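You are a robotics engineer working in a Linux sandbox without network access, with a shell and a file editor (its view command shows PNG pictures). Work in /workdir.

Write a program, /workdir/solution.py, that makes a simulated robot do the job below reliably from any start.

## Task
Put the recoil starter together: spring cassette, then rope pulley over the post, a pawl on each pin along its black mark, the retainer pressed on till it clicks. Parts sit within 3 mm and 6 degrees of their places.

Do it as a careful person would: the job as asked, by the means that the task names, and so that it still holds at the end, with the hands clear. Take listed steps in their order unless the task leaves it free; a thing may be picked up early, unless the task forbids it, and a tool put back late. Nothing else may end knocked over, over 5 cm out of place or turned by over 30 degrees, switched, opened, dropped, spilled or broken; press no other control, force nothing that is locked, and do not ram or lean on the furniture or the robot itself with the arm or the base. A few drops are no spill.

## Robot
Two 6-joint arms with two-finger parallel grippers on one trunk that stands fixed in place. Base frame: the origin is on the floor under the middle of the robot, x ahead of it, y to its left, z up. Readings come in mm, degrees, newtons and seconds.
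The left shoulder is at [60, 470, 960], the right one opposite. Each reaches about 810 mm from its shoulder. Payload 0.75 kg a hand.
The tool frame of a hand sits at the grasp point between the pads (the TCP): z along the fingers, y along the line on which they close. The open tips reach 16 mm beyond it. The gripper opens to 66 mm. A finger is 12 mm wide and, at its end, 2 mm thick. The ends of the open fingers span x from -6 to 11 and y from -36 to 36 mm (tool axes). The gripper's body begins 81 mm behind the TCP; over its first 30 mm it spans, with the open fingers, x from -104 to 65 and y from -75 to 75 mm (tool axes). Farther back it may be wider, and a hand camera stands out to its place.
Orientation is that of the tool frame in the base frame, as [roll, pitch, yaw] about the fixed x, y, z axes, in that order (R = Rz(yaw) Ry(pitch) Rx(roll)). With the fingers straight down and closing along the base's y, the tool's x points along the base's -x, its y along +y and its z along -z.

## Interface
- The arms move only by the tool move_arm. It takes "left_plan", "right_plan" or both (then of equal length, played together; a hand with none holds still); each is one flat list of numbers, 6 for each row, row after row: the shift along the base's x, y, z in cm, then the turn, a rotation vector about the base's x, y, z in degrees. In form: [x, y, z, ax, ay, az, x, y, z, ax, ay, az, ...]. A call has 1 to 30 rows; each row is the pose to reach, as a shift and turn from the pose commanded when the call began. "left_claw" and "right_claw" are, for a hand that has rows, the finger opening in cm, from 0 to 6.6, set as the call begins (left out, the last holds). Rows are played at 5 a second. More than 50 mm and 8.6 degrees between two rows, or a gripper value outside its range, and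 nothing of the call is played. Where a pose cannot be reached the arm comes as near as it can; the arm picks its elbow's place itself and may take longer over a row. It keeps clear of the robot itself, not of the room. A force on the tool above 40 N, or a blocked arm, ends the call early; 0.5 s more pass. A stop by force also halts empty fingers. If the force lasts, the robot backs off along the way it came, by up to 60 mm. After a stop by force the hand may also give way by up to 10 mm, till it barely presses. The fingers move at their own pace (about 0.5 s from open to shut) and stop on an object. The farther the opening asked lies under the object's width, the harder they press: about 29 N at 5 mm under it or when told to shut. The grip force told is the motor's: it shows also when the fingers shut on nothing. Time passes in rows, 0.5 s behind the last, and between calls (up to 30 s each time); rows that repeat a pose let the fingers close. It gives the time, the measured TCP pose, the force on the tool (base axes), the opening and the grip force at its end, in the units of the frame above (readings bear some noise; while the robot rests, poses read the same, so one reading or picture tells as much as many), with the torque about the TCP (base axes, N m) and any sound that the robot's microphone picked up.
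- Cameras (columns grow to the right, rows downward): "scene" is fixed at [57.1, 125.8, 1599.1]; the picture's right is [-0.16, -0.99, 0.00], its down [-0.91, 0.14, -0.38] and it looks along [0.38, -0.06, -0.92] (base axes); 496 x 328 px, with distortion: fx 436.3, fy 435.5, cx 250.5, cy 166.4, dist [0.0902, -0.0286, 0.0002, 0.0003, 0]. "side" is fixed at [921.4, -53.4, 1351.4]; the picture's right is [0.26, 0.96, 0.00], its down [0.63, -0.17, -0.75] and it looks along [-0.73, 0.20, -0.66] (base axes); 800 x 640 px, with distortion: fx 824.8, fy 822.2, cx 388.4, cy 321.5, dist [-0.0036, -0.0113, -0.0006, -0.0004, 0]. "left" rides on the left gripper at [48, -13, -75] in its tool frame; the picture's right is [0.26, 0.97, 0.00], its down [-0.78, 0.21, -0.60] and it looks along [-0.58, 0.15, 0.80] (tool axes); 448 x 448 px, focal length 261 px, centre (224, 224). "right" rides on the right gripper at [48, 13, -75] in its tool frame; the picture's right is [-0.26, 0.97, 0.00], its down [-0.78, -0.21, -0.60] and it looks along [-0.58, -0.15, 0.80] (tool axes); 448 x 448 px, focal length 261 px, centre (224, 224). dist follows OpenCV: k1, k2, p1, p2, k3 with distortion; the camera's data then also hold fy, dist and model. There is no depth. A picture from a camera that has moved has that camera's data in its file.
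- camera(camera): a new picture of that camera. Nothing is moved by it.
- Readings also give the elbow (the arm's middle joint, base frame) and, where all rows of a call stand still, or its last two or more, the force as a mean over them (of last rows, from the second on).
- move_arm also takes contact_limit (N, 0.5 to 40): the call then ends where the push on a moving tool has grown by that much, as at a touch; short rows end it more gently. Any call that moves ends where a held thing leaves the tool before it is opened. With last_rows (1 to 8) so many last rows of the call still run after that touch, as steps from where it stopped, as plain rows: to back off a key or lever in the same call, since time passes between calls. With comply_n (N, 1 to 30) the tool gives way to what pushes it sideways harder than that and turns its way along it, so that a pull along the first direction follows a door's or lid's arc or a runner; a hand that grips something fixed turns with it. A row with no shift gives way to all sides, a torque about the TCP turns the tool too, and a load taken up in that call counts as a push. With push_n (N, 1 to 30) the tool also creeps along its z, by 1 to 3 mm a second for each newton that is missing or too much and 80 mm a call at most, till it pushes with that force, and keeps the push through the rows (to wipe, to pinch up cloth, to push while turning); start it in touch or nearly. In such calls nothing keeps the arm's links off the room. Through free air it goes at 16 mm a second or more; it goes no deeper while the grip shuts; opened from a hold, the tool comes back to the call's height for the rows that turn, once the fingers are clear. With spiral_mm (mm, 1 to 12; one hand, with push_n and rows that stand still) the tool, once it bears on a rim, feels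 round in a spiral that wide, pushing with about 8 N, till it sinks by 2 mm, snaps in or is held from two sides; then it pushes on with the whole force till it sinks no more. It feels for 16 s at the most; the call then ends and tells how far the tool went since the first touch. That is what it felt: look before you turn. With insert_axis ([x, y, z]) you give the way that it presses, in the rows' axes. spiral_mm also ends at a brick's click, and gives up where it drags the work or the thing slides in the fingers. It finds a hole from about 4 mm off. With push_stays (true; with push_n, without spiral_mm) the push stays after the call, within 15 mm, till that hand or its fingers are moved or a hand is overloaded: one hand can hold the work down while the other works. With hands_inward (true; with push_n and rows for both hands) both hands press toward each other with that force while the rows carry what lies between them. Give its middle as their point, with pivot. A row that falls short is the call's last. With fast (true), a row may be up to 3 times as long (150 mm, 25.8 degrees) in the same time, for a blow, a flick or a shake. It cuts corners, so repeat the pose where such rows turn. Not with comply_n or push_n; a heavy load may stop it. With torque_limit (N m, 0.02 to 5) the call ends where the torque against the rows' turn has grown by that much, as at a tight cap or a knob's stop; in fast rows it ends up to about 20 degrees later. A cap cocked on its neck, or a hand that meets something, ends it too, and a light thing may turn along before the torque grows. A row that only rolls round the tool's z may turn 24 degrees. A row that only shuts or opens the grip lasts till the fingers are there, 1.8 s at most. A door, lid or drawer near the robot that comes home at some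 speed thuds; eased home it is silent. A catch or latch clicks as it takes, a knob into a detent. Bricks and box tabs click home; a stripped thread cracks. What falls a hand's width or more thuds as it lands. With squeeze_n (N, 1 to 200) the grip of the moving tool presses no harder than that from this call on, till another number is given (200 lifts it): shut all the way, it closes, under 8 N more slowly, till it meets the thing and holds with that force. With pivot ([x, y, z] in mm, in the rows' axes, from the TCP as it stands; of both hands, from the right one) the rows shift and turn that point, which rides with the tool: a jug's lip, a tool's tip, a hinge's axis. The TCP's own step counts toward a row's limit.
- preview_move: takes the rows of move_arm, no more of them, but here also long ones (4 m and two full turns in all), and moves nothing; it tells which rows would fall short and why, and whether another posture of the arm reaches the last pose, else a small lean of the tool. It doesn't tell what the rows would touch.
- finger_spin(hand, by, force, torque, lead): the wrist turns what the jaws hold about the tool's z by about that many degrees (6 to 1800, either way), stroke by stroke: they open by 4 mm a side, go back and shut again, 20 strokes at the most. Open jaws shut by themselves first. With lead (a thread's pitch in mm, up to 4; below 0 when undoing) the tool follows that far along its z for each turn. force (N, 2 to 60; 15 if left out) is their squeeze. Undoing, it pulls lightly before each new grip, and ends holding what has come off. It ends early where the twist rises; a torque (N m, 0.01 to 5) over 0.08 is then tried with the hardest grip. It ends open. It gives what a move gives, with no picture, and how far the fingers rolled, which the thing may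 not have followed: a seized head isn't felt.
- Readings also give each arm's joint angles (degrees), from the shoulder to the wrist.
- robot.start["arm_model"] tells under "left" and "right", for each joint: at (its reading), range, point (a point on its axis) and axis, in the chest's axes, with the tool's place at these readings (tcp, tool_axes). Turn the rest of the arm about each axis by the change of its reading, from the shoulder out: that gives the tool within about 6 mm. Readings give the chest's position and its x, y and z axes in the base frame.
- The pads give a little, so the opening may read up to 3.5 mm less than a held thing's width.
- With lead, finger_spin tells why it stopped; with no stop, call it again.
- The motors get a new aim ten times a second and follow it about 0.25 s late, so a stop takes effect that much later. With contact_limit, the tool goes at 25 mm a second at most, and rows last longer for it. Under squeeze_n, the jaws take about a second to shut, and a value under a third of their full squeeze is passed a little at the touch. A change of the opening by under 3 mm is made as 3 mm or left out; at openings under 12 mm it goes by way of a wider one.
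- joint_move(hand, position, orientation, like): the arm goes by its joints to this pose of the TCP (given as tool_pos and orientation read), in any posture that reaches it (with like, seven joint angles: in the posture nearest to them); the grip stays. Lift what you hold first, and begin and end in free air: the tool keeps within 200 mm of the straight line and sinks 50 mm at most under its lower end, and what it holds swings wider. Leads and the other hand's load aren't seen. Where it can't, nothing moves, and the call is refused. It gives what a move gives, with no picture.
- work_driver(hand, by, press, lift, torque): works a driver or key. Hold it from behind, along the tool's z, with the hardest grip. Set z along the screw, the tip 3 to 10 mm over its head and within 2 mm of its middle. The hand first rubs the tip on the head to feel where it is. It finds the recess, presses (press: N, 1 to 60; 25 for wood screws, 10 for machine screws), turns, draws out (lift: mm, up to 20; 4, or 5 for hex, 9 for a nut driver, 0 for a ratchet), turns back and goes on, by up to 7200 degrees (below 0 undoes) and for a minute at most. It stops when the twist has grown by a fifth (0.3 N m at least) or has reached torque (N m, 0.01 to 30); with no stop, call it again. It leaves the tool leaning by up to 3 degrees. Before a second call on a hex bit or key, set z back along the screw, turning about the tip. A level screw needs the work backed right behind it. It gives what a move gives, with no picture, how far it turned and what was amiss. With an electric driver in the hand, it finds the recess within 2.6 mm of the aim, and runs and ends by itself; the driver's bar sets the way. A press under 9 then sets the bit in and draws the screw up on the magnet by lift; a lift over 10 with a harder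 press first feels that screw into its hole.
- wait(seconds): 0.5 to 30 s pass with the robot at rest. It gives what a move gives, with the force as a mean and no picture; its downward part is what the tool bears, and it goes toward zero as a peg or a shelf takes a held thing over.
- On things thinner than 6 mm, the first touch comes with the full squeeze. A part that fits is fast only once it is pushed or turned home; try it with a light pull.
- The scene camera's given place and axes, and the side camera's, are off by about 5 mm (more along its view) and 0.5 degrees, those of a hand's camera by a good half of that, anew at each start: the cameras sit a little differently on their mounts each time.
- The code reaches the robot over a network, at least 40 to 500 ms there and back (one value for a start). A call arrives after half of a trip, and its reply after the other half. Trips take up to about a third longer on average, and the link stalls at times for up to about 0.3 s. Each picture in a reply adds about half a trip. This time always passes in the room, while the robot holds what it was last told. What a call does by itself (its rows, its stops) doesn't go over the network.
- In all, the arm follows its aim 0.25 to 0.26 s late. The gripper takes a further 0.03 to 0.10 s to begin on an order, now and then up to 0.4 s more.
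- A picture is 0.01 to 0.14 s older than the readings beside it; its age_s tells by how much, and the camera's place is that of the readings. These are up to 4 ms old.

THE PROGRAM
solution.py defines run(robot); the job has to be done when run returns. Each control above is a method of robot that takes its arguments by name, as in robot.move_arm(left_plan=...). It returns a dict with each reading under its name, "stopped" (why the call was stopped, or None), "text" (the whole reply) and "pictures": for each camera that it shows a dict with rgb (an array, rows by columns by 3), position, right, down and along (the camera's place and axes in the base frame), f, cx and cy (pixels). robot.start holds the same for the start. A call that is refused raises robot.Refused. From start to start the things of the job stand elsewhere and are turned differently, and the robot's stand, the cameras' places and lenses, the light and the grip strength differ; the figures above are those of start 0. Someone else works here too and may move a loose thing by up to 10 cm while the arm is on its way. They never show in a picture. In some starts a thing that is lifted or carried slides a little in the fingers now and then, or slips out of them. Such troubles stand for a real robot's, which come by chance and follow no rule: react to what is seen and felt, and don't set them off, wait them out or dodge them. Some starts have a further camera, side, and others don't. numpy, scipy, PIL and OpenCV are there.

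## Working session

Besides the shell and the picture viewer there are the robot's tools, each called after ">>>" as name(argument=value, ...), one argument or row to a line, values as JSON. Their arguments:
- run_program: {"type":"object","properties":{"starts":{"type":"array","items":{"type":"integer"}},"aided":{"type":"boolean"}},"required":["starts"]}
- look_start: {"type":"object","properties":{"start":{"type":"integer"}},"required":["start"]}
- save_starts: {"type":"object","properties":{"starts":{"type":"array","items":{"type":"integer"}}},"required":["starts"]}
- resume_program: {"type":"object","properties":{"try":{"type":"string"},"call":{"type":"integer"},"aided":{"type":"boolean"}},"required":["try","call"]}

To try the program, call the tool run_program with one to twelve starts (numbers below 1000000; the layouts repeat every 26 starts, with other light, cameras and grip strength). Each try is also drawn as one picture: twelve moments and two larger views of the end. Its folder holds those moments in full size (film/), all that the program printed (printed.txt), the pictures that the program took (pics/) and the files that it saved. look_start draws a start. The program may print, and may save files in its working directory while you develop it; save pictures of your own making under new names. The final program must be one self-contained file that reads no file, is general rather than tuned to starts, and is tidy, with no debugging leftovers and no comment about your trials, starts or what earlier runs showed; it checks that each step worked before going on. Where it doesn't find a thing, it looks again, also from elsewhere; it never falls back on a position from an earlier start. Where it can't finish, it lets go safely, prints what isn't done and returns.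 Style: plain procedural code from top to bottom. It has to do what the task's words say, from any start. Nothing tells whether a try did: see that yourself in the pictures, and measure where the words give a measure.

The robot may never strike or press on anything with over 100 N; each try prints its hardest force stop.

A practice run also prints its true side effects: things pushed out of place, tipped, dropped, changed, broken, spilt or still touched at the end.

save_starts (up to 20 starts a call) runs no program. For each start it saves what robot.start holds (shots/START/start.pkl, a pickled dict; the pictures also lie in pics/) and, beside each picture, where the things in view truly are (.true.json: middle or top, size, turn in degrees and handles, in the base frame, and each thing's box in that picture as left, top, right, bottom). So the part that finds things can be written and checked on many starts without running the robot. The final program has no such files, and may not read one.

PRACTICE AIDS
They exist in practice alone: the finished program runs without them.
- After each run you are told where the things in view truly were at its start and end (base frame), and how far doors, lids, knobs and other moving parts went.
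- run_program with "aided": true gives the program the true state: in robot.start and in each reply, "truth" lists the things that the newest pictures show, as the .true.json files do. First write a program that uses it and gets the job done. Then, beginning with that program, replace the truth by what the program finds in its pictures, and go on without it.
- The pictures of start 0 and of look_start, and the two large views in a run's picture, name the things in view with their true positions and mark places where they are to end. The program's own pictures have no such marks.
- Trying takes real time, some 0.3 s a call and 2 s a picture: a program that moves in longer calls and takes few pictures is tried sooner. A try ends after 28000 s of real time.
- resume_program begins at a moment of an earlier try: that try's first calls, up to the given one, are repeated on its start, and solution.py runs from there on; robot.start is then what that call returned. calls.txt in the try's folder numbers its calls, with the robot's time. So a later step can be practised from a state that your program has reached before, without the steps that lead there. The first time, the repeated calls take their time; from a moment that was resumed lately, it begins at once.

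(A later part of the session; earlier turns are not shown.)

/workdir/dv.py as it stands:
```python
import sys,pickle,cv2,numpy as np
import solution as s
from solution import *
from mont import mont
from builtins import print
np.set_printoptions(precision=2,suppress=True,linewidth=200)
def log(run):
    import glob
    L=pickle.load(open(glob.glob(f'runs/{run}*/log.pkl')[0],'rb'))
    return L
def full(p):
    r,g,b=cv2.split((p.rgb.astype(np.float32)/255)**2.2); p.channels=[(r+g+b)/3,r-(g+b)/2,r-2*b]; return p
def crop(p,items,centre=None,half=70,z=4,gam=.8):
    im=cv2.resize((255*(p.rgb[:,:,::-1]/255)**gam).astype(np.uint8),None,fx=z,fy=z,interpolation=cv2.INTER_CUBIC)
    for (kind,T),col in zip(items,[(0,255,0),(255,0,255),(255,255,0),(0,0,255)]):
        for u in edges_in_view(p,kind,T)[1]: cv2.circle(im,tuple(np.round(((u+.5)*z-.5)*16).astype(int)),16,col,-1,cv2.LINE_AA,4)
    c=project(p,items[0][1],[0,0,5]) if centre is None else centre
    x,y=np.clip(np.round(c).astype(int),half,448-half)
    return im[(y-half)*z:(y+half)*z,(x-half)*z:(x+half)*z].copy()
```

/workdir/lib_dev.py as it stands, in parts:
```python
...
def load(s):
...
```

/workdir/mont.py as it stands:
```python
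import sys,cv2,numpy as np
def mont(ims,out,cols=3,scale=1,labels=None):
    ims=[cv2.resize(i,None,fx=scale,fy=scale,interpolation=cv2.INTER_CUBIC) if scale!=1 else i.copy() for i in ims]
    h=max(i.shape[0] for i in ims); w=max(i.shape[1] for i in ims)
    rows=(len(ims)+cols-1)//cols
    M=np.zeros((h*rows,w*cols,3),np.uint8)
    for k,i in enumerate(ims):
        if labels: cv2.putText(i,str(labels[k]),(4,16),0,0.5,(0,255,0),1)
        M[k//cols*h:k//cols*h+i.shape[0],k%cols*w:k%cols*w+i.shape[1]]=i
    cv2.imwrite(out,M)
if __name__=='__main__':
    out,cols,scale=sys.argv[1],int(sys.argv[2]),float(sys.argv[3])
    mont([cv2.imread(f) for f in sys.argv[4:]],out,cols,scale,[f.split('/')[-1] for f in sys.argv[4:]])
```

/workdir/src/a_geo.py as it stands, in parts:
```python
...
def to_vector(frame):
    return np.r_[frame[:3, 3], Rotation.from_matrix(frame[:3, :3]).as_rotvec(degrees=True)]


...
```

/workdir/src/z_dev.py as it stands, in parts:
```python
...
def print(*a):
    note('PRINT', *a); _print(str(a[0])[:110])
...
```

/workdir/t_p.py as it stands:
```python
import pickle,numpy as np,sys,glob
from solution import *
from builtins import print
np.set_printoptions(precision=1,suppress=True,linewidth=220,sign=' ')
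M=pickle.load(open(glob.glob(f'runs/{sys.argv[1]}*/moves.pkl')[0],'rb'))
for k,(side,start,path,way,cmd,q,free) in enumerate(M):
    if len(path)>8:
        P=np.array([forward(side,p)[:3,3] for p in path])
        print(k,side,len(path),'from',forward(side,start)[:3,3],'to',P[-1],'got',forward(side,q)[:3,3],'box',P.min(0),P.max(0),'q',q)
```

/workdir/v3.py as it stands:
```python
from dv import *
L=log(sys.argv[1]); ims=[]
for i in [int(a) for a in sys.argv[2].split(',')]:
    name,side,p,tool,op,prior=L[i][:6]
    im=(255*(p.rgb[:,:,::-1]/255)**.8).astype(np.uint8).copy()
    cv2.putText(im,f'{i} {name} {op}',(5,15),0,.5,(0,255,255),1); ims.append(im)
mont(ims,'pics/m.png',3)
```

```bash
cd /workdir; grep -vE '^(mount| survey| clutter|    z|view|    tremor)' runs/023_start73/notes.txt | cut -c1-400 | awk '/INSTALL pawl/,0'; grep -h tremor runs/023_start55/notes.txt | head -20; python t_p.py 023_start73 | tail -12 | cut -c1-220
```

```text
INSTALL pawl call 112
    way 1 1.77 3
  [21 see_pawl t=200.1]
  sight pawl [560.  74.] 1.0 [567.84  76.45 702.27] -149.73
 direct inf relay 4.94 easiest 0.44
PLAN pawl 4.94 left tilt 20 w 26.0 relay [500. 280.] [-36.78  65.31  48.59 -11.23  48.07  18.85]
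    way 0 2.42 2
  [22 over_pawl t=205.9]
  over 1.0 [ 0.2   0.26 -0.24 -0.47 -0.01 -0.02] 0.04
  [23 over_pawl t=209.7]
  over 1.0 [ 0.28 -0.27  0.17 -0.25  0.    0.24] 0.2
  grip at [ 1.13 -1.53  0.67 -0.2  -0.29  0.18]
  width 25.6
  [24 held_pawl t=222.6]
  held 0.99 [ 0.26  0.02  0.12 -0.17 -0.05 -0.83] loose 0.99 [ 0.28  0.11  0.05 -0.19 -0.44 -1.33]
    way 26 -1.03 3
   HEARD 128 227.5 ['stopped in row 15 (left hand): the held thing left the tool; the commanded pose is now the measured one']
PRINT Trouble: the left arm was stopped: stopped in row 15 (left hand): the held thing left the tool; the commanded pose is now the measured one.
INSTALL pawl call 129
    way 0 4.06 2
  [25 see_pawl t=235.1]
  sight pawl [566.  36.] 1.0 [573.01  39.81 702.3 ] -128.0
 direct inf relay 6.83 easiest 0.44
PLAN pawl 6.83 left tilt 30 w 26.0 relay [400. 160.] [-39.65  65.74  50.93 -10.05  34.73  10.3 ]
    way 0 16.31 1
  [26 over_pawl t=240.4]
  over 1.0 [ 0.22  0.4   0.04 -0.32 -0.03 -0.08] 0.34
  [27 over_pawl t=244.1]
  over 0.99 [ 0.16 -0.5   0.19 -0.19  0.04  0.07] 0.53
  grip at [-0.95  0.33 -0.38  0.17  0.53  0.25]
  width 25.6
  [28 held_pawl t=256.8]
  held 1.0 [ 0.32  0.82  0.08 -0.73  0.04  2.32] loose 1.0 [ 0.31  0.67  0.12 -1.24  0.24  2.84]
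    way 0 20.19 2
   HEARD 146 263.7 ['stopped in row 25 (left hand): the held thing left the tool; the commanded pose is now the measured one']
PRINT Trouble: the left arm was stopped: stopped in row 25 (left hand): the held thing left the tool; the commanded pose is now the measured one.
INSTALL pawl call 147
    way 0 1.3 2
  [29 see_pawl t=275.6]
  sight pawl [567.41  76.21] 0.49 [554.9   75.51 701.92] -119.63
    way 1 1.84 3
  [30 see_pawl t=280.1]
  sight pawl [567.41  76.21] 0.47 [553.96  80.16 701.82] 107.05
    way 0 1.21 2
PRINT Trouble: the left arm has fallen short.
    way 0 139.07 2
PRINT Not done: pawl, pawl, retainer
real 291.08 cpu 13.54
    tremor [-0.08  0.1  -0.13 -0.02 -0.07 -0.03] [0. 0. 0.]
    tremor [-0.06  0.29 -0.47  0.04  0.08 -0.12] [0. 0. 0.]
    tremor [ 0.04 -0.    0.05  0.07 -0.07 -0.06] [0. 0. 0.]
    tremor [-0.05  0.04 -0.07 -0.06 -0.05  0.03] [0. 0. 0.]
    tremor [-0.08 -0.4   0.85 -0.05 -0.46 -0.17] [0. 0. 0.]
    tremor [-0.05 -0.13  0.25 -0.02 -0.16 -0.13] [0. 0. 0.]
    tremor [-0.01 -0.59  1.13 -0.14 -0.38  0.14] [0. 0. 0.]
    tremor [-0.09 -0.39  0.76 -0.06 -0.35 -0.09] [0. 0. 0.]
    tremor [-0.02 -0.29  0.56 -0.11 -0.25 -0.07] [0. 0. 0.]
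    tremor [-0.02 -0.26  0.45 -0.15 -0.19  0.12] [0. 0. 0.]
    tremor [-0.07 -0.18  0.4   0.02 -0.19 -0.14] [0. 0. 0.]
    tremor [-0.05 -0.18  0.36  0.01 -0.17 -0.11] [ 0.  0. -0.]
    tremor [-0.06 -0.24  0.48 -0.11 -0.22 -0.03] [0. 0. 0.]
    tremor [-0.08 -0.31  0.61 -0.14 -0.29  0.04] [-0.07  0.08  0.25]
    tremor [-0.06 -0.31  0.61 -0.06 -0.2  -0.05] [-0.39 -0.45  0.47]
    tremor [-0.1  -0.24  0.44  0.04 -0.08 -0.18] [-0.01 -0.03  0.01]
    tremor [-0.04 -0.25  0.48 -0.05 -0.12 -0.06] [0. 0. 0.]
    tremor [-0.03  0.06 -0.13  0.03  0.08 -0.05] [0. 0. 0.]
    tremor [ 0.01  0.02  0.04 -0.02 -0.1   0.03] [0. 0. 0.]
    tremor [-0.01 -0.    0.    0.   -0.04 -0.01] [0. 0. 0.]
46 left 13 from [457.6 -18.9 800.2] to [ 495.3  144.8  799.7] got [ 493.5  145.3  801.7] box [457.3 -19.  799.7] [ 495.3  144.8  816.7] q [-37.2  37.4  87.6   1.8  35.6 -13.4]
70 left 11 from [ 497.2  144.3  784.3] to [ 509.    96.9  787.5] got [ 507.6  101.1  782.2] box [ 496.9   96.9  787.5] [ 509.   144.1  802.5] q [-38.2  62.7  39.5  -3.9  79.9  -0.9]
71 left 10 from [ 507.2  100.6  778.8] to [ 550.2   66.4  786.3] got [ 550.2   63.8  788.6] box [ 507.1   66.4  782.6] [ 550.2  100.6  786.5] q [-36.8  58.5  48.9 -11.1  54.5  18.5]
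72 left 11 from [ 550.2   63.8  788.6] to [ 550.7   66.3  746.2] got [ 550.1   66.7  744.9] box [ 550.2   63.9  746.2] [ 550.7   66.3  787.1] q [-36.8  62.3  50.2 -11.4  49.3  19.1]
77 left 12 from [ 550.6   67.7  721.8] to [ 549.7   67.3  785.6] got [ 551.6   67.8  785.5] box [ 549.7   67.3  722.9] [ 550.6   67.7  785.6] q [-36.7  58.5  49.6 -10.3  53.9  17.7]
78 left 17 from [ 489.3  268.3  810.1] to [ 514.9   57.9  786.8] got [ 519.    58.2  790. ] box [ 489.8   57.8  786.8] [ 514.9  265.7  810. ] q [-41.2  61.   41.9  -2.3  67.7  -1.4]
80 left 11 from [ 556.6   32.3  783.4] to [ 557.2   31.5  744.6] got [ 555.8   32.9  743.2] box [ 556.6   31.4  744.6] [ 557.2   32.3  782.1] q [-39.7  62.5  52.8  -9.7  36.3   9.7]
85 left 12 from [ 556.4   30.6  720.9] to [ 555.5   30.   784.6] got [ 556.9   28.8  785.6] box [ 555.5   30.   722. ] [ 556.4   30.6  784.6] q [-39.7  58.3  53.   -9.8  39.5  10.4]
86 left 33 from [ 404.2  132.3  801.6] to [ 512.2  100.6  787.5] got [ 511.2   98.6  789.1] box [ 404.7   88.4  787.5] [ 520.6  131.7  801.6] q [-38.2  64.8  34.   -3.8  83.8   0.4]
87 left 14 from [ 510.    99.5  785.2] to [ 501.3   76.6  785.4] got [ 503.1   76.1  791.6] box [ 501.2   76.4  785.4] [ 509.9   99.5  802.6] q [-42.1  56.   51.2   1.4  65.8 -36.3]
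88 left 40 from [ 503.1   76.1  791.6] to [  380.3   564.5  1080. ] got [  444.8   271.3  1068.9] box [ 380.3   76.5  794.4] [  502.7   564.5  1080. ] q [-26.9  11.5  73.6  -0.9  90.3 -20.5]
89 left 19 from [  444.7   271.5  1068.9] to [  380.3   564.5  1080. ] got [  378.8   565.5  1077.4] box [  380.3   271.5  1073.9] [  444.7   564.5  1080. ] q [18.7 -4.7 92.3 -3.3 92.9 18.3]
```

```bash
cd /workdir; tail -14 runs/023_start73/calls.txt | cut -c1-300; python - <<'E'
import pickle,numpy as np
np.set_printoptions(precision=1,suppress=True,linewidth=200)
M=pickle.load(open('runs/023_start73/moves.pkl','rb'))
side,start,path,way,cmd,q,free=M[88]
print(start); print(np.array(path)); print(cmd,q)
E
python v3.py 023_start73 23,24,27,28,29,30
```

```text
144 256.8 s move_arm
145 257.1 s camera
146 263.7 s move_arm
147 265.4 s move_arm
148 272.3 s move_arm
149 273.8 s move_arm
150 275.6 s move_arm
151 276.0 s camera
152 280.1 s move_arm
153 280.5 s camera
154 284.9 s move_arm
155 287.9 s move_arm
156 289.4 s move_arm
157 294.1 s move_arm
[-42.1  56.   51.2   1.4  65.8 -36.3]
[[-42.1  55.6  51.5   1.3  66.  -36.2]
 [-42.1  54.4  52.1   1.3  66.5 -36.2]
 [-42.1  52.6  53.    1.3  67.4 -36.1]
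 [-42.1  50.3  53.9   1.2  68.7 -35.9]
 [-42.1  47.7  54.6   1.2  70.6 -35.8]
 [-42.1  45.   54.9   1.1  73.1 -35.5]
 [-42.1  42.4  54.5   1.   76.1 -35.2]
 [-42.1  40.1  53.3   0.9  79.5 -34.9]
 [-42.1  38.2  51.4   0.8  83.4 -34.5]
 [-42.1  36.8  48.6   0.8  87.4 -34.2]
 [-42.1  36.1  45.2   0.8  91.6 -33.8]
 [-42.1  35.9  41.3   0.8  95.7 -33.5]
 [-42.1  36.2  37.2   0.8  99.4 -33.1]
 [-42.1  36.9  33.4   0.9 102.6 -32.8]
 [-42.1  37.5  30.5   0.9 104.8 -32.6]
 [-42.1  37.8  29.4   1.  105.6 -32.6]
 [-41.9  37.   30.8   0.9 105.  -32.5]
 [-41.5  35.   34.5   0.8 103.5 -32.4]
 [-40.8  32.1  39.5   0.5 101.4 -32. ]
 [-39.7  28.8  45.2   0.3  99.3 -31.5]
 [-38.4  25.2  51.1  -0.1  97.2 -30.6]
 [-36.6  21.5  56.9  -0.5  95.4 -29.5]
 [-34.6  17.8  62.6  -0.9  93.7 -27.9]
 [-32.1  14.1  67.9  -1.3  92.4 -26. ]
 [-29.3  10.6  72.9  -1.8  91.4 -23.7]
 [-26.    7.3  77.4  -2.3  90.7 -21. ]
 [-22.3   4.2  81.3  -2.8  90.4 -17.9]
 [-18.3   1.5  84.6  -3.3  90.3 -14.4]
 [-14.   -0.8  87.4  -3.7  90.4 -10.6]
 [ -9.5  -2.6  89.5  -4.   90.7  -6.6]
 [ -4.9  -3.9  91.   -4.2  91.1  -2.6]
 [ -0.5  -4.8  92.   -4.4  91.6   1.4]
 [  3.8  -5.3  92.5  -4.5  92.1   5.2]
 [  7.6  -5.4  92.6  -4.5  92.6   8.7]
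 [ 11.   -5.3  92.4  -4.5  93.   11.8]
 [ 13.8  -5.   92.1  -4.4  93.4  14.3]
 [ 16.1  -4.7  91.8  -4.4  93.7  16.3]
 [ 17.7  -4.4  91.4  -4.3  93.9  17.7]
 [ 18.6  -4.2  91.2  -4.3  94.1  18.6]
 [ 19.   -4.1  91.1  -4.2  94.1  18.9]]
[19.4 -6.1 94.2 -4.8 90.1 18.2] [-26.9  11.5  73.6  -0.9  90.3 -20.5]
```

View /workdir/pics/m.png

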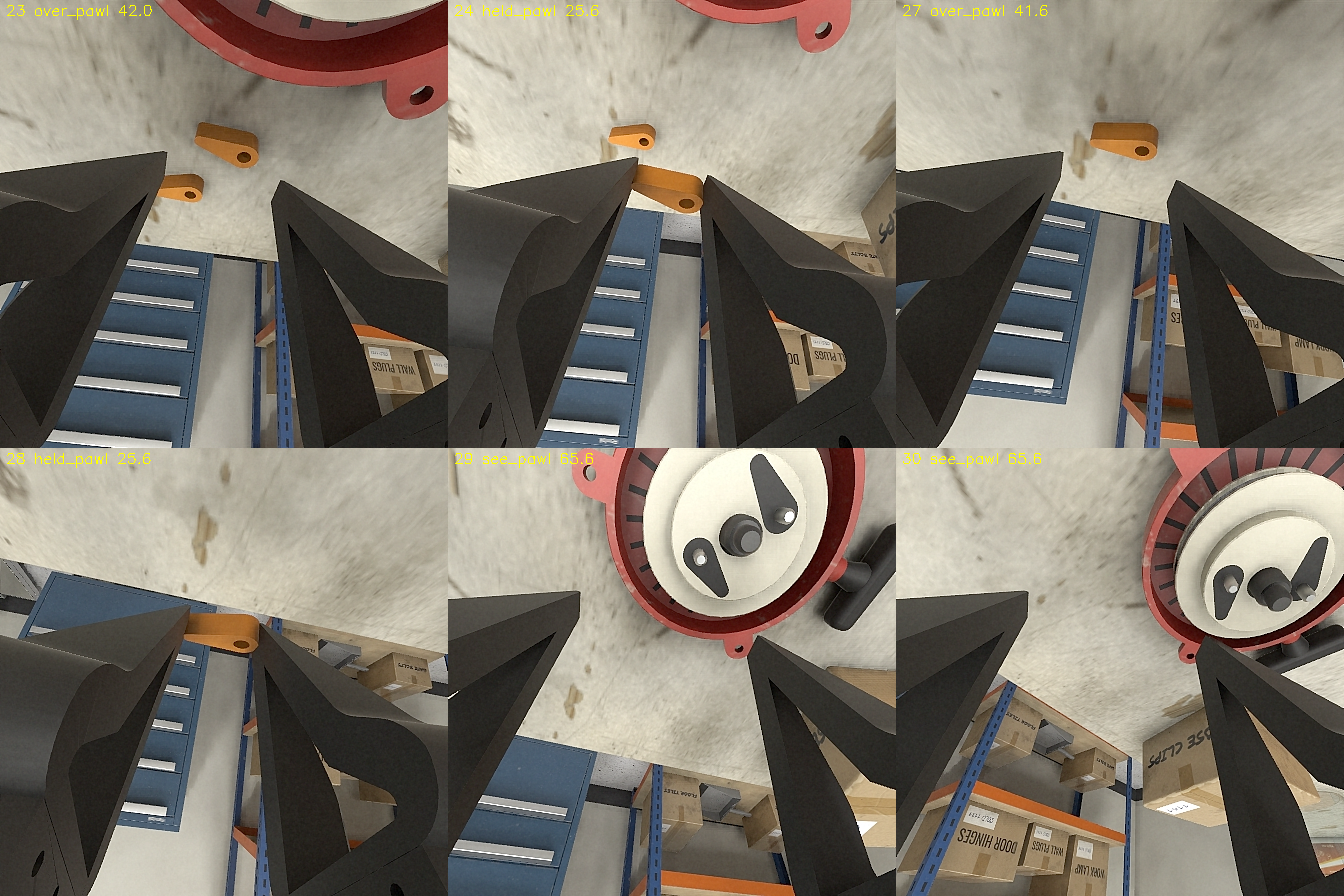

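```bash
cd /workdir; cat > solution.py <<'E'
def run(robot):
    print(robot.start['text'])
    print({k: v for k, v in robot.start.items() if k not in ('text', 'pictures', 'arm_model')})
E
for r in 55 57 52; do echo == $r; grep -E '^(PLAN|PRINT|INSTALL|PINCH|  (ROLL|MARKS|LOWERED|CHECK|UNSETTLED|grip at|push|width)|   HEARD|real|view 4)' runs/023_start$r/notes.txt | cut -c1-170; done
```

```text
== 55
INSTALL cassette call 0
view 4 [-0.   -0.   -0.14  3.26 -1.07 -2.45] [394.72 -73.63 699.04] -174.27 misfit 0.9 base [0.   0.   2.96] -0.0
view 4 [-0.   -0.17 -0.02 -1.74  0.83 -4.38] [390.55 -84.66 696.86] -174.61 misfit 1.37 base [ 4.17 11.03  5.14] 0.34
PLAN cassette 4.97 left tilt 25 w 54.4 seat [0. 0.] [-46.89  50.7   82.54   3.5   21.13   1.33]
  grip at [-0.11 -0.32 -0.15  0.3   0.3   0.02]
  width 53.9
  LOWERED cassette 0.57
  CHECK cassette 0.87 [-0.62 -0.56  0.28 -0.17 -0.01  0.  ]
INSTALL pulley call 75
PLAN pulley 1.36 right tilt -10 w 52.0 seat [0. 0.] [65.38 62.3  51.24  5.94 72.79 60.12]
  grip at [ 0.26 -0.24  0.1  -0.24 -0.06  0.1 ]
  width 53.1
  LOWERED pulley 1.28
  CHECK pulley 0.95 [ 0.84 -0.13  0.62 -0.4  -0.3   0.38]
INSTALL pawl call 119
PLAN pawl 3.54 right tilt 20 w 10.5 seat [-17.   0.] [60.78 62.97 54.23 -5.19 44.07  7.49]
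  grip at [-0.2   0.22  0.22 -0.46  0.43  0.13]
  width 11.0
  LOWERED pawl 0.05
  ROLL 0.21
  CHECK pawl 0.96 [ 0.21 -0.95 -0.25 -1.08  0.28 -1.26]
INSTALL pawl call 160
PLAN pawl 0.76 left tilt 0 w 10.5 relay [320.  20.] [-44.98  48.72  82.55   1.74  48.09  37.23]
  grip at [ 0.07  0.12 -0.28  0.33  0.33 -0.13]
  width 11.0
PLAN pawl 0.81 right tilt 0 w 10.5 seat [17.  0.] [61.76 60.02 57.94 -3.26 63.26 36.99]
  grip at [ 0.2  -0.67  1.02 -0.47 -0.01  0.08]
  width 11.0
  LOWERED pawl -0.05
  ROLL -0.05
  CHECK pawl 0.99 [-0.57 -0.36 -0.56 -0.43  0.44 -0.19]
INSTALL retainer call 229
  MARKS 2 [-1.74 -0.78]
PLAN retainer 0.39 right tilt 0 w 20.5 seat [0. 0.] [ 33.48  42.64  94.52  -3.26  44.06 -24.07]
  grip at [-0.2  -0.72 -0.06 -0.35  0.1   0.11]
  width 20.6
  LOWERED retainer 1.79
  push 1 [393.05 -73.33 750.61] [-4.3, -5.1, 13.9] False
   HEARD 261 474.4 ['heard: snap']
  push 2 [393.05 -73.7  749.49] [-1.7, -2.4, 18.3] True
  CHECK retainer 0.75 [ 0.49  0.53 -0.61  0.36  0.23  0.  ]
PRINT The starter is assembled.
real 517.27 cpu 18.43
== 57
INSTALL cassette call 0
view 4 [-0.    0.05  0.2  -3.03  0.15  0.45] [510.36  97.29 699.43] -46.19 misfit 0.88 base [0.   0.   2.57] -0.0
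PLAN cassette 1.48 left tilt 10 w 54.4 seat [0. 0.] [-29.39  34.07 115.53  16.22  21.79 -41.72]
  grip at [-0.01 -0.29  0.16  0.27 -0.25  0.16]
  width 52.5
  LOWERED cassette 0.39
  CHECK cassette 0.85 [0.34 0.08 0.49 0.07 0.02 0.  ]
INSTALL pulley call 67
PLAN pulley 1.44 left tilt 10 w 52.0 seat [0. 0.] [-46.54  32.81 113.45  -3.64  23.86  21.23]
  grip at [-0.28 -0.39 -0.04 -0.11 -0.38  0.29]
  width 51.2
  LOWERED pulley 0.55
  CHECK pulley 0.85 [ 0.42 -0.2   0.69 -0.13 -0.14 -0.21]
INSTALL pawl call 114
PLAN pawl 6.48 right tilt 30 w 26.0 relay [380. 120.] [ 38.28  62.25  58.37  18.99  32.39 -34.07]
view 4 [ 0.    0.19 -0.07  0.86 -1.32  1.18] [518.05 113.21 697.25] -45.75 misfit 2.31 base [-10.28 -13.58   4.88] -1.7
PLAN pawl 7.94 right tilt 35 w 26.0 relay [380. 120.] [ 37.65  65.52  54.22  25.51  31.26 -43.39]
  grip at [-0.89 -0.71 -1.6  -0.77  0.76  0.01]
  width 25.6
PLAN pawl 1.36 left tilt 10 w 10.5 seat [-17.   0.] [-48.47  41.97  96.99   8.64  31.2  -22.02]
  grip at [ 1.39  0.13  0.55 -0.1  -0.23 -0.16]
  width 10.7
  LOWERED pawl -0.16
  ROLL -0.37
  CHECK pawl 0.93 [ 0.32 -0.26 -0.72 -0.61 -0.44  4.69]
INSTALL pawl call 200
PLAN pawl 7.9 right tilt 20 w 26.0 relay [480. -20.] [ 34.69  63.4   53.2   11.2   47.12 -34.28]
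  grip at [-0.29 -0.69 -1.01 -0.49  0.44 -0.09]
  width 25.6
PLAN pawl 4.92 left tilt 20 w 10.5 seat [17.  0.] [-48.95  66.03  47.3    2.31  46.28   1.5 ]
  grip at [-0.16 -0.35  0.43  0.46  0.37 -0.23]
  width 10.7
  LOWERED pawl -0.32
  ROLL 4.78
  ROLL -5.93
  ROLL -0.52
  CHECK pawl 0.85 [-0.93 -0.47 -0.6   0.47  0.5  -2.13]
INSTALL retainer call 277
  MARKS 2 [-5.17 -1.37]
PINCH 3.87 left 14.52 [-43.19  59.14  52.55  15.    57.3  -48.42]
  MARKS 2 [ 0.8  -2.01]
PLAN retainer 1.24 left tilt 10 w 20.5 seat [0. 0.] [-52.5   51.21  75.41   8.52  43.86 -26.6 ]
  grip at [-1.84  0.23  1.29 -0.    0.71 -0.36]
  width 20.2
  LOWERED retainer 1.84
  push 1 [510.16  97.17 750.93] [-7.6, 6.6, 11.0] False
  push 2 [510.16  97.07 750.73] [-0.5, 1.5, 15.6] False
  push 3 [510.12  97.08 750.64] [3.6, -3.2, 17.9] False
   HEARD 337 637.9 ['heard: snap']
  push 4 [509.63  97.4  749.51] [7.3, -6.1, 21.1] True
  CHECK retainer 0.62 [ 0.74 -0.33 -0.76 -0.33 -0.21  0.01]
PRINT The starter is assembled.
real 698.52 cpu 22.84
== 52
INSTALL cassette call 0
view 4 [-0.    0.1   0.    2.56 -0.97  2.05] [396.59 104.41 701.22] -43.81 misfit 1.33 base [0.   0.   0.78] -0.0
PLAN cassette 6.04 left tilt -25 w 54.4 seat [0. 0.] [-55.87  44.98  94.84 -27.13  58.23 -41.37]
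PRINT Trouble: the cassette is not where it was.
INSTALL cassette call 34
PLAN cassette 1.29 left tilt -10 w 54.4 seat [0. 0.] [-49.95  33.68 116.34 -15.31  38.01 -41.33]
  grip at [-1.09  1.17 -0.54  0.81  0.51 -0.2 ]
  width 52.6
  LOWERED cassette 0.55
  CHECK cassette 0.94 [ 0.27  0.3   0.64 -0.02 -0.1  -0.  ]
INSTALL pulley call 84
PLAN pulley 0.85 left tilt 5 w 52.0 seat [0. 0.] [-61.03  62.68  49.07  -2.55  64.11  -2.16]
  grip at [ 0.12 -0.17 -0.53  0.06  0.06 -0.09]
  width 51.2
  LOWERED pulley 0.79
  CHECK pulley 0.86 [-0.17 -0.33  0.73 -0.16 -0.03  0.15]
INSTALL pawl call 124
PLAN pawl 2.18 left tilt 0 w 26.0 relay [300. 160.] [-41.12  36.96 107.07  -2.56  36.83  39.98]
  grip at [-0.71  0.3  -0.15  0.17  0.35  0.03]
  width 25.6
PLAN pawl 0.38 left tilt 0 w 10.5 seat [17.  0.] [-52.01  36.33 108.49  -2.56  36.04 -23.56]
  grip at [ 1.04 -2.08  1.79 -0.13  0.07 -0.15]
  width 10.8
  LOWERED pawl 0.23
  ROLL 0.35
  CHECK pawl 0.87 [-0.79 -0.64 -0.68 -0.21  0.66  0.97]
INSTALL pawl call 191
PLAN pawl 4.64 left tilt 20 w 26.0 relay [300. 160.] [-44.36  66.09  46.83   0.44  48.1  -10.15]
  grip at [ 0.03 -0.87  0.36 -0.3   0.14 -0.08]
  width 25.6
PLAN pawl 1.04 left tilt 0 w 10.5 seat [-17.   0.] [-52.43  36.18 108.87  -2.56  35.81  36.9 ]
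  grip at [-0.28  0.95  0.14  0.42  0.11  0.09]
  width 10.8
  LOWERED pawl -0.95
  ROLL 0.18
  CHECK pawl 1.0 [ 0.09 -0.73 -0.58 -0.82 -0.23 -6.6 ]
INSTALL retainer call 255
  MARKS 2 [-6.44  2.86]
PINCH -0.54 left 15.37 [-48.09  51.86  65.96  -4.    67.87 -16.86]
  MARKS 2 [-2.29  3.28]
PLAN retainer 0.35 left tilt 0 w 20.5 seat [0. 0.] [-31.9   35.95 108.48  -2.56  36.43  11.05]
  grip at [-0.95  0.28 -0.46  0.1   0.72 -0.05]
  width 20.4
  LOWERED retainer 2.03
  push 1 [396.33 105.55 750.29] [-2.7, 2.6, 14.0] False
  push 2 [396.71 104.89 748.78] [-2.8, 3.9, 16.9] False
   HEARD 308 576.4 ['heard: snap']
  push 3 [396.25 105.04 746.88] [0.6, 0.7, 19.8] True
  CHECK retainer 0.62 [ 0.84 -0.47 -1.25 -0.11 -0.73 -0.  ]
PRINT The starter is assembled.
real 652.99 cpu 23.01
```

>>> resume_program(
  try="023_start73",
  call=154,
)

```text
start 73: the program ran to its end; ended at 285 s after 0 calls; force stops 0; side effects: none; picture: runs/024_start73/film.png
truly, at the start (base frame, mm): starter housing middle [502.0, 143.0, 729.0], turned -44.0 degrees; spring cassette middle [339.0, 145.0, 707.0], turned 70.0 degrees; rope pulley middle [453.0, -25.0, 718.0], turned 61.0 degrees; starter pawl middle [556.0, 19.0, 706.0], turned 141.0 degrees; starter pawl middle [550.0, 58.0, 706.0], turned 119.0 degrees; retainer middle [404.0, 284.0, 709.0], turned 173.0 degrees; fuel bottle cap middle [495.0, 424.0, 886.0], turned -45.0 degrees; fuel bottle middle [495.0, 424.0, 797.0], turned -45.0 degrees; funnel middle [608.0, 339.0, 752.0], turned -45.0 degrees; hose clips carton middle [686.0, 184.0, 737.0], turned -31.0 degrees
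truly, at the end (base frame, mm): starter housing middle [503.0, 142.0, 729.0], turned -44.0 degrees; spring cassette middle [496.0, 134.0, 711.0], turned 73.0 degrees; rope pulley middle [496.0, 134.0, 732.0], turned 90.0 degrees; starter pawl middle [466.0, 239.0, 706.0], turned -155.0 degrees; starter pawl middle [476.0, 340.0, 706.0], turned -99.0 degrees; retainer middle [404.0, 284.0, 709.0], turned 173.0 degrees; fuel bottle cap middle [495.0, 424.0, 886.0], turned -45.0 degrees; hose clips carton middle [686.0, 184.0, 737.0], turned -31.0 degrees; fuel bottle middle [495.0, 424.0, 797.0], turned -45.0 degrees; funnel middle [608.0, 339.0, 752.0], turned -45.0 degrees
time: 284.9
left_tool_pos: [465.6, 110.6, 1080.1]
left_orientation: [-176.7, 6.9, 171.6]
left_force: [-2.8, 3.3, 0.5]
left_ft_torque: [-0.12, -0.07, 0.08]
left_gripper_width: 65.6
left_gripper_force: 0.1
left_joint angles: [41.9, 46.2, 0.0, 13.0, -1.1, 113.2, 32.8]
left_elbow: [251.9, 298.1, 1123.9]
left hand out of reach, approached as far as the arm can: row 16 (row 16: the arm is stretched; short by 4.0 mm and 0.0 degrees)
right_tool_pos: [383.4, -581.0, 1081.4]
right_orientation: [178.5, -0.6, 179.5]
right_force: [-0.5, -0.1, 0.1]
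right_ft_torque: [0.02, 0.01, 0.03]
right_gripper_width: 66.0
right_gripper_force: 0.0
right_joint angles: [-19.6, -2.6, 0.0, 89.0, 1.2, 94.7, -19.1]
right_elbow: [103.1, -485.0, 1262.1]
left joints allow a turn about the tool's z of: [200.0, -140.0]
chest position: [-0.1, -0.0, 960.0]
chest axes: [[1.0, 0.0, 0.0], [0.0, 1.0, 0.0], [0.0, 0.0, 1.0]]
{'stopped': None, 'time': 284.9, 'left_tool_pos': [465.6, 110.6, 1080.1], 'left_orientation': [-176.7, 6.9, 171.6], 'left_force': [-2.8, 3.3, 0.5], 'left_ft_torque': [-0.12, -0.07, 0.08], 'left_gripper_width': 65.6, 'left_gripper_force': 0.1, 'left_joint angles': [41.9, 46.2, 0.0, 13.0, -1.1, 113.2, 32.8], 'left_elbow': [251.9, 298.1, 1123.9], 'left hand out of reach, approached as far as the arm can': 'row 16 (row 16: the arm is stretched; short by 4.0 mm and 0.0 degrees)', 'right_tool_pos': [383.4, -581.0, 1081.4], 'right_orientation': [178.5, -0.6, 179.5], 'right_force': [-0.5, -0.1, 0.1], 'right_ft_torque': [0.02, 0.01, 0.03], 'right_gripper_width': 66.0, 'right_gripper_force': 0.0, 'right_joint angles': [-19.6, -2.6, 0.0, 89.0, 1.2, 94.7, -19.1], 'right_elbow': [103.1, -485.0, 1262.1], "left joints allow a turn about the tool's z of": [200.0, -140.0], 'chest position': [-0.1, -0.0, 960.0], 'chest axes': [[1.0, 0.0, 0.0], [0.0, 1.0, 0.0], [0.0, 0.0, 1.0]]}
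```

```bash
cd /workdir; for r in 57 52; do grep -vE '^(mount| survey| clutter|    z|view|    tremor|    way)' runs/023_start$r/notes.txt | cut -c1-200 | grep -A8 'width 25'; done; python - <<'E'
from dv import *
ims=[]
for r in ('023_start57','023_start52','023_start73'):
    L=log(r)
    for i,(name,side,p,tool,op,prior,w) in enumerate(L):
        if name=='held_pawl' and op>20:
            print(r,i,to_vector(prior), 'yaw to closing', np.degrees(np.arcsin(prior[0,0])))
            ims.append(crop(full(p),[('pawl',tool@prior)],half=55,z=3))
            if L[i+1][0]=='open_pawl': ims.append(crop(full(L[i+1][2]),[('pawl',L[i+1][3]@prior)],half=55,z=3))
mont(ims,'pics/m.png',4)
E
```

```text
  width 25.6
  [27 held_pawl t=281.4]
  held 1.0 [-0.31 -0.01  0.16 -1.34  0.38  0.12] loose 1.0 [-0.4  -0.34  0.31 -1.86  0.92  1.18]
  [28 open_pawl t=298.5]
  [29 see_pawl t=325.7]
  sight pawl [386. 120.] 0.97 [381.65 121.93 701.69] -20.68
PLAN pawl 1.36 left tilt 10 w 10.5 seat [-17.   0.] [-48.47  41.97  96.99   8.64  31.2  -22.02]
  [30 over_pawl t=331.5]
  over 1.0 [ 0.11 -0.31  0.19 -0.07  0.22  0.39] -0.12
--
  width 25.6
  [41 held_pawl t=436.9]
  held 0.91 [ 0.08 -1.    0.54  0.74 -0.29  0.4 ] loose 0.94 [ 0.2  -0.78  0.7   1.2  -0.75  0.8 ]
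  [42 open_pawl t=454.9]
  [43 see_pawl t=463.6]
  sight pawl [476. -14.] 0.99 [481.51 -17.01 702.14] 140.27
PLAN pawl 4.92 left tilt 20 w 10.5 seat [17.  0.] [-48.95  66.03  47.3    2.31  46.28   1.5 ]
  [44 over_pawl t=486.9]
  over 0.69 [-1.56  0.73  0.28 -0.01  0.05  0.15] 0.42
  width 25.6
  [27 held_pawl t=287.8]
  held 0.91 [-0.32  0.58  0.35 -0.77 -0.3  -0.33] loose 0.91 [-0.23  0.51  0.43 -1.06 -0.78 -0.56]
  [28 open_pawl t=304.1]
  [29 see_pawl t=314.1]
  sight pawl [296. 160.] 1.0 [302.42 157.64 701.78] 160.27
PLAN pawl 0.38 left tilt 0 w 10.5 seat [17.  0.] [-52.01  36.33 108.49  -2.56  36.04 -23.56]
  [30 over_pawl t=319.5]
  over 0.77 [ 1.45 -0.96 -0.36 -0.14 -0.02  0.49] -0.57
--
  width 25.6
  [41 held_pawl t=396.2]
  held 0.9 [ 0.2  -0.48  0.36  0.19  0.04 -0.18] loose 0.9 [ 0.18 -0.44  0.38  0.3   0.19 -0.36]
  [42 open_pawl t=419.4]
  [43 see_pawl t=432.2]
  sight pawl [304. 152.] 1.0 [302.11 158.69 701.66] -80.61
PLAN pawl 1.04 left tilt 0 w 10.5 seat [-17.   0.] [-52.43  36.18 108.87  -2.56  35.81  36.9 ]
  [44 over_pawl t=438.2]
  over 0.98 [-0.15  0.25 -0.55 -0.01  0.29 -0.02] -0.89Traceback (most recent call last):
  File "<stdin>", line 7, in <module>
NameError: name 'to_vector' is not defined
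```

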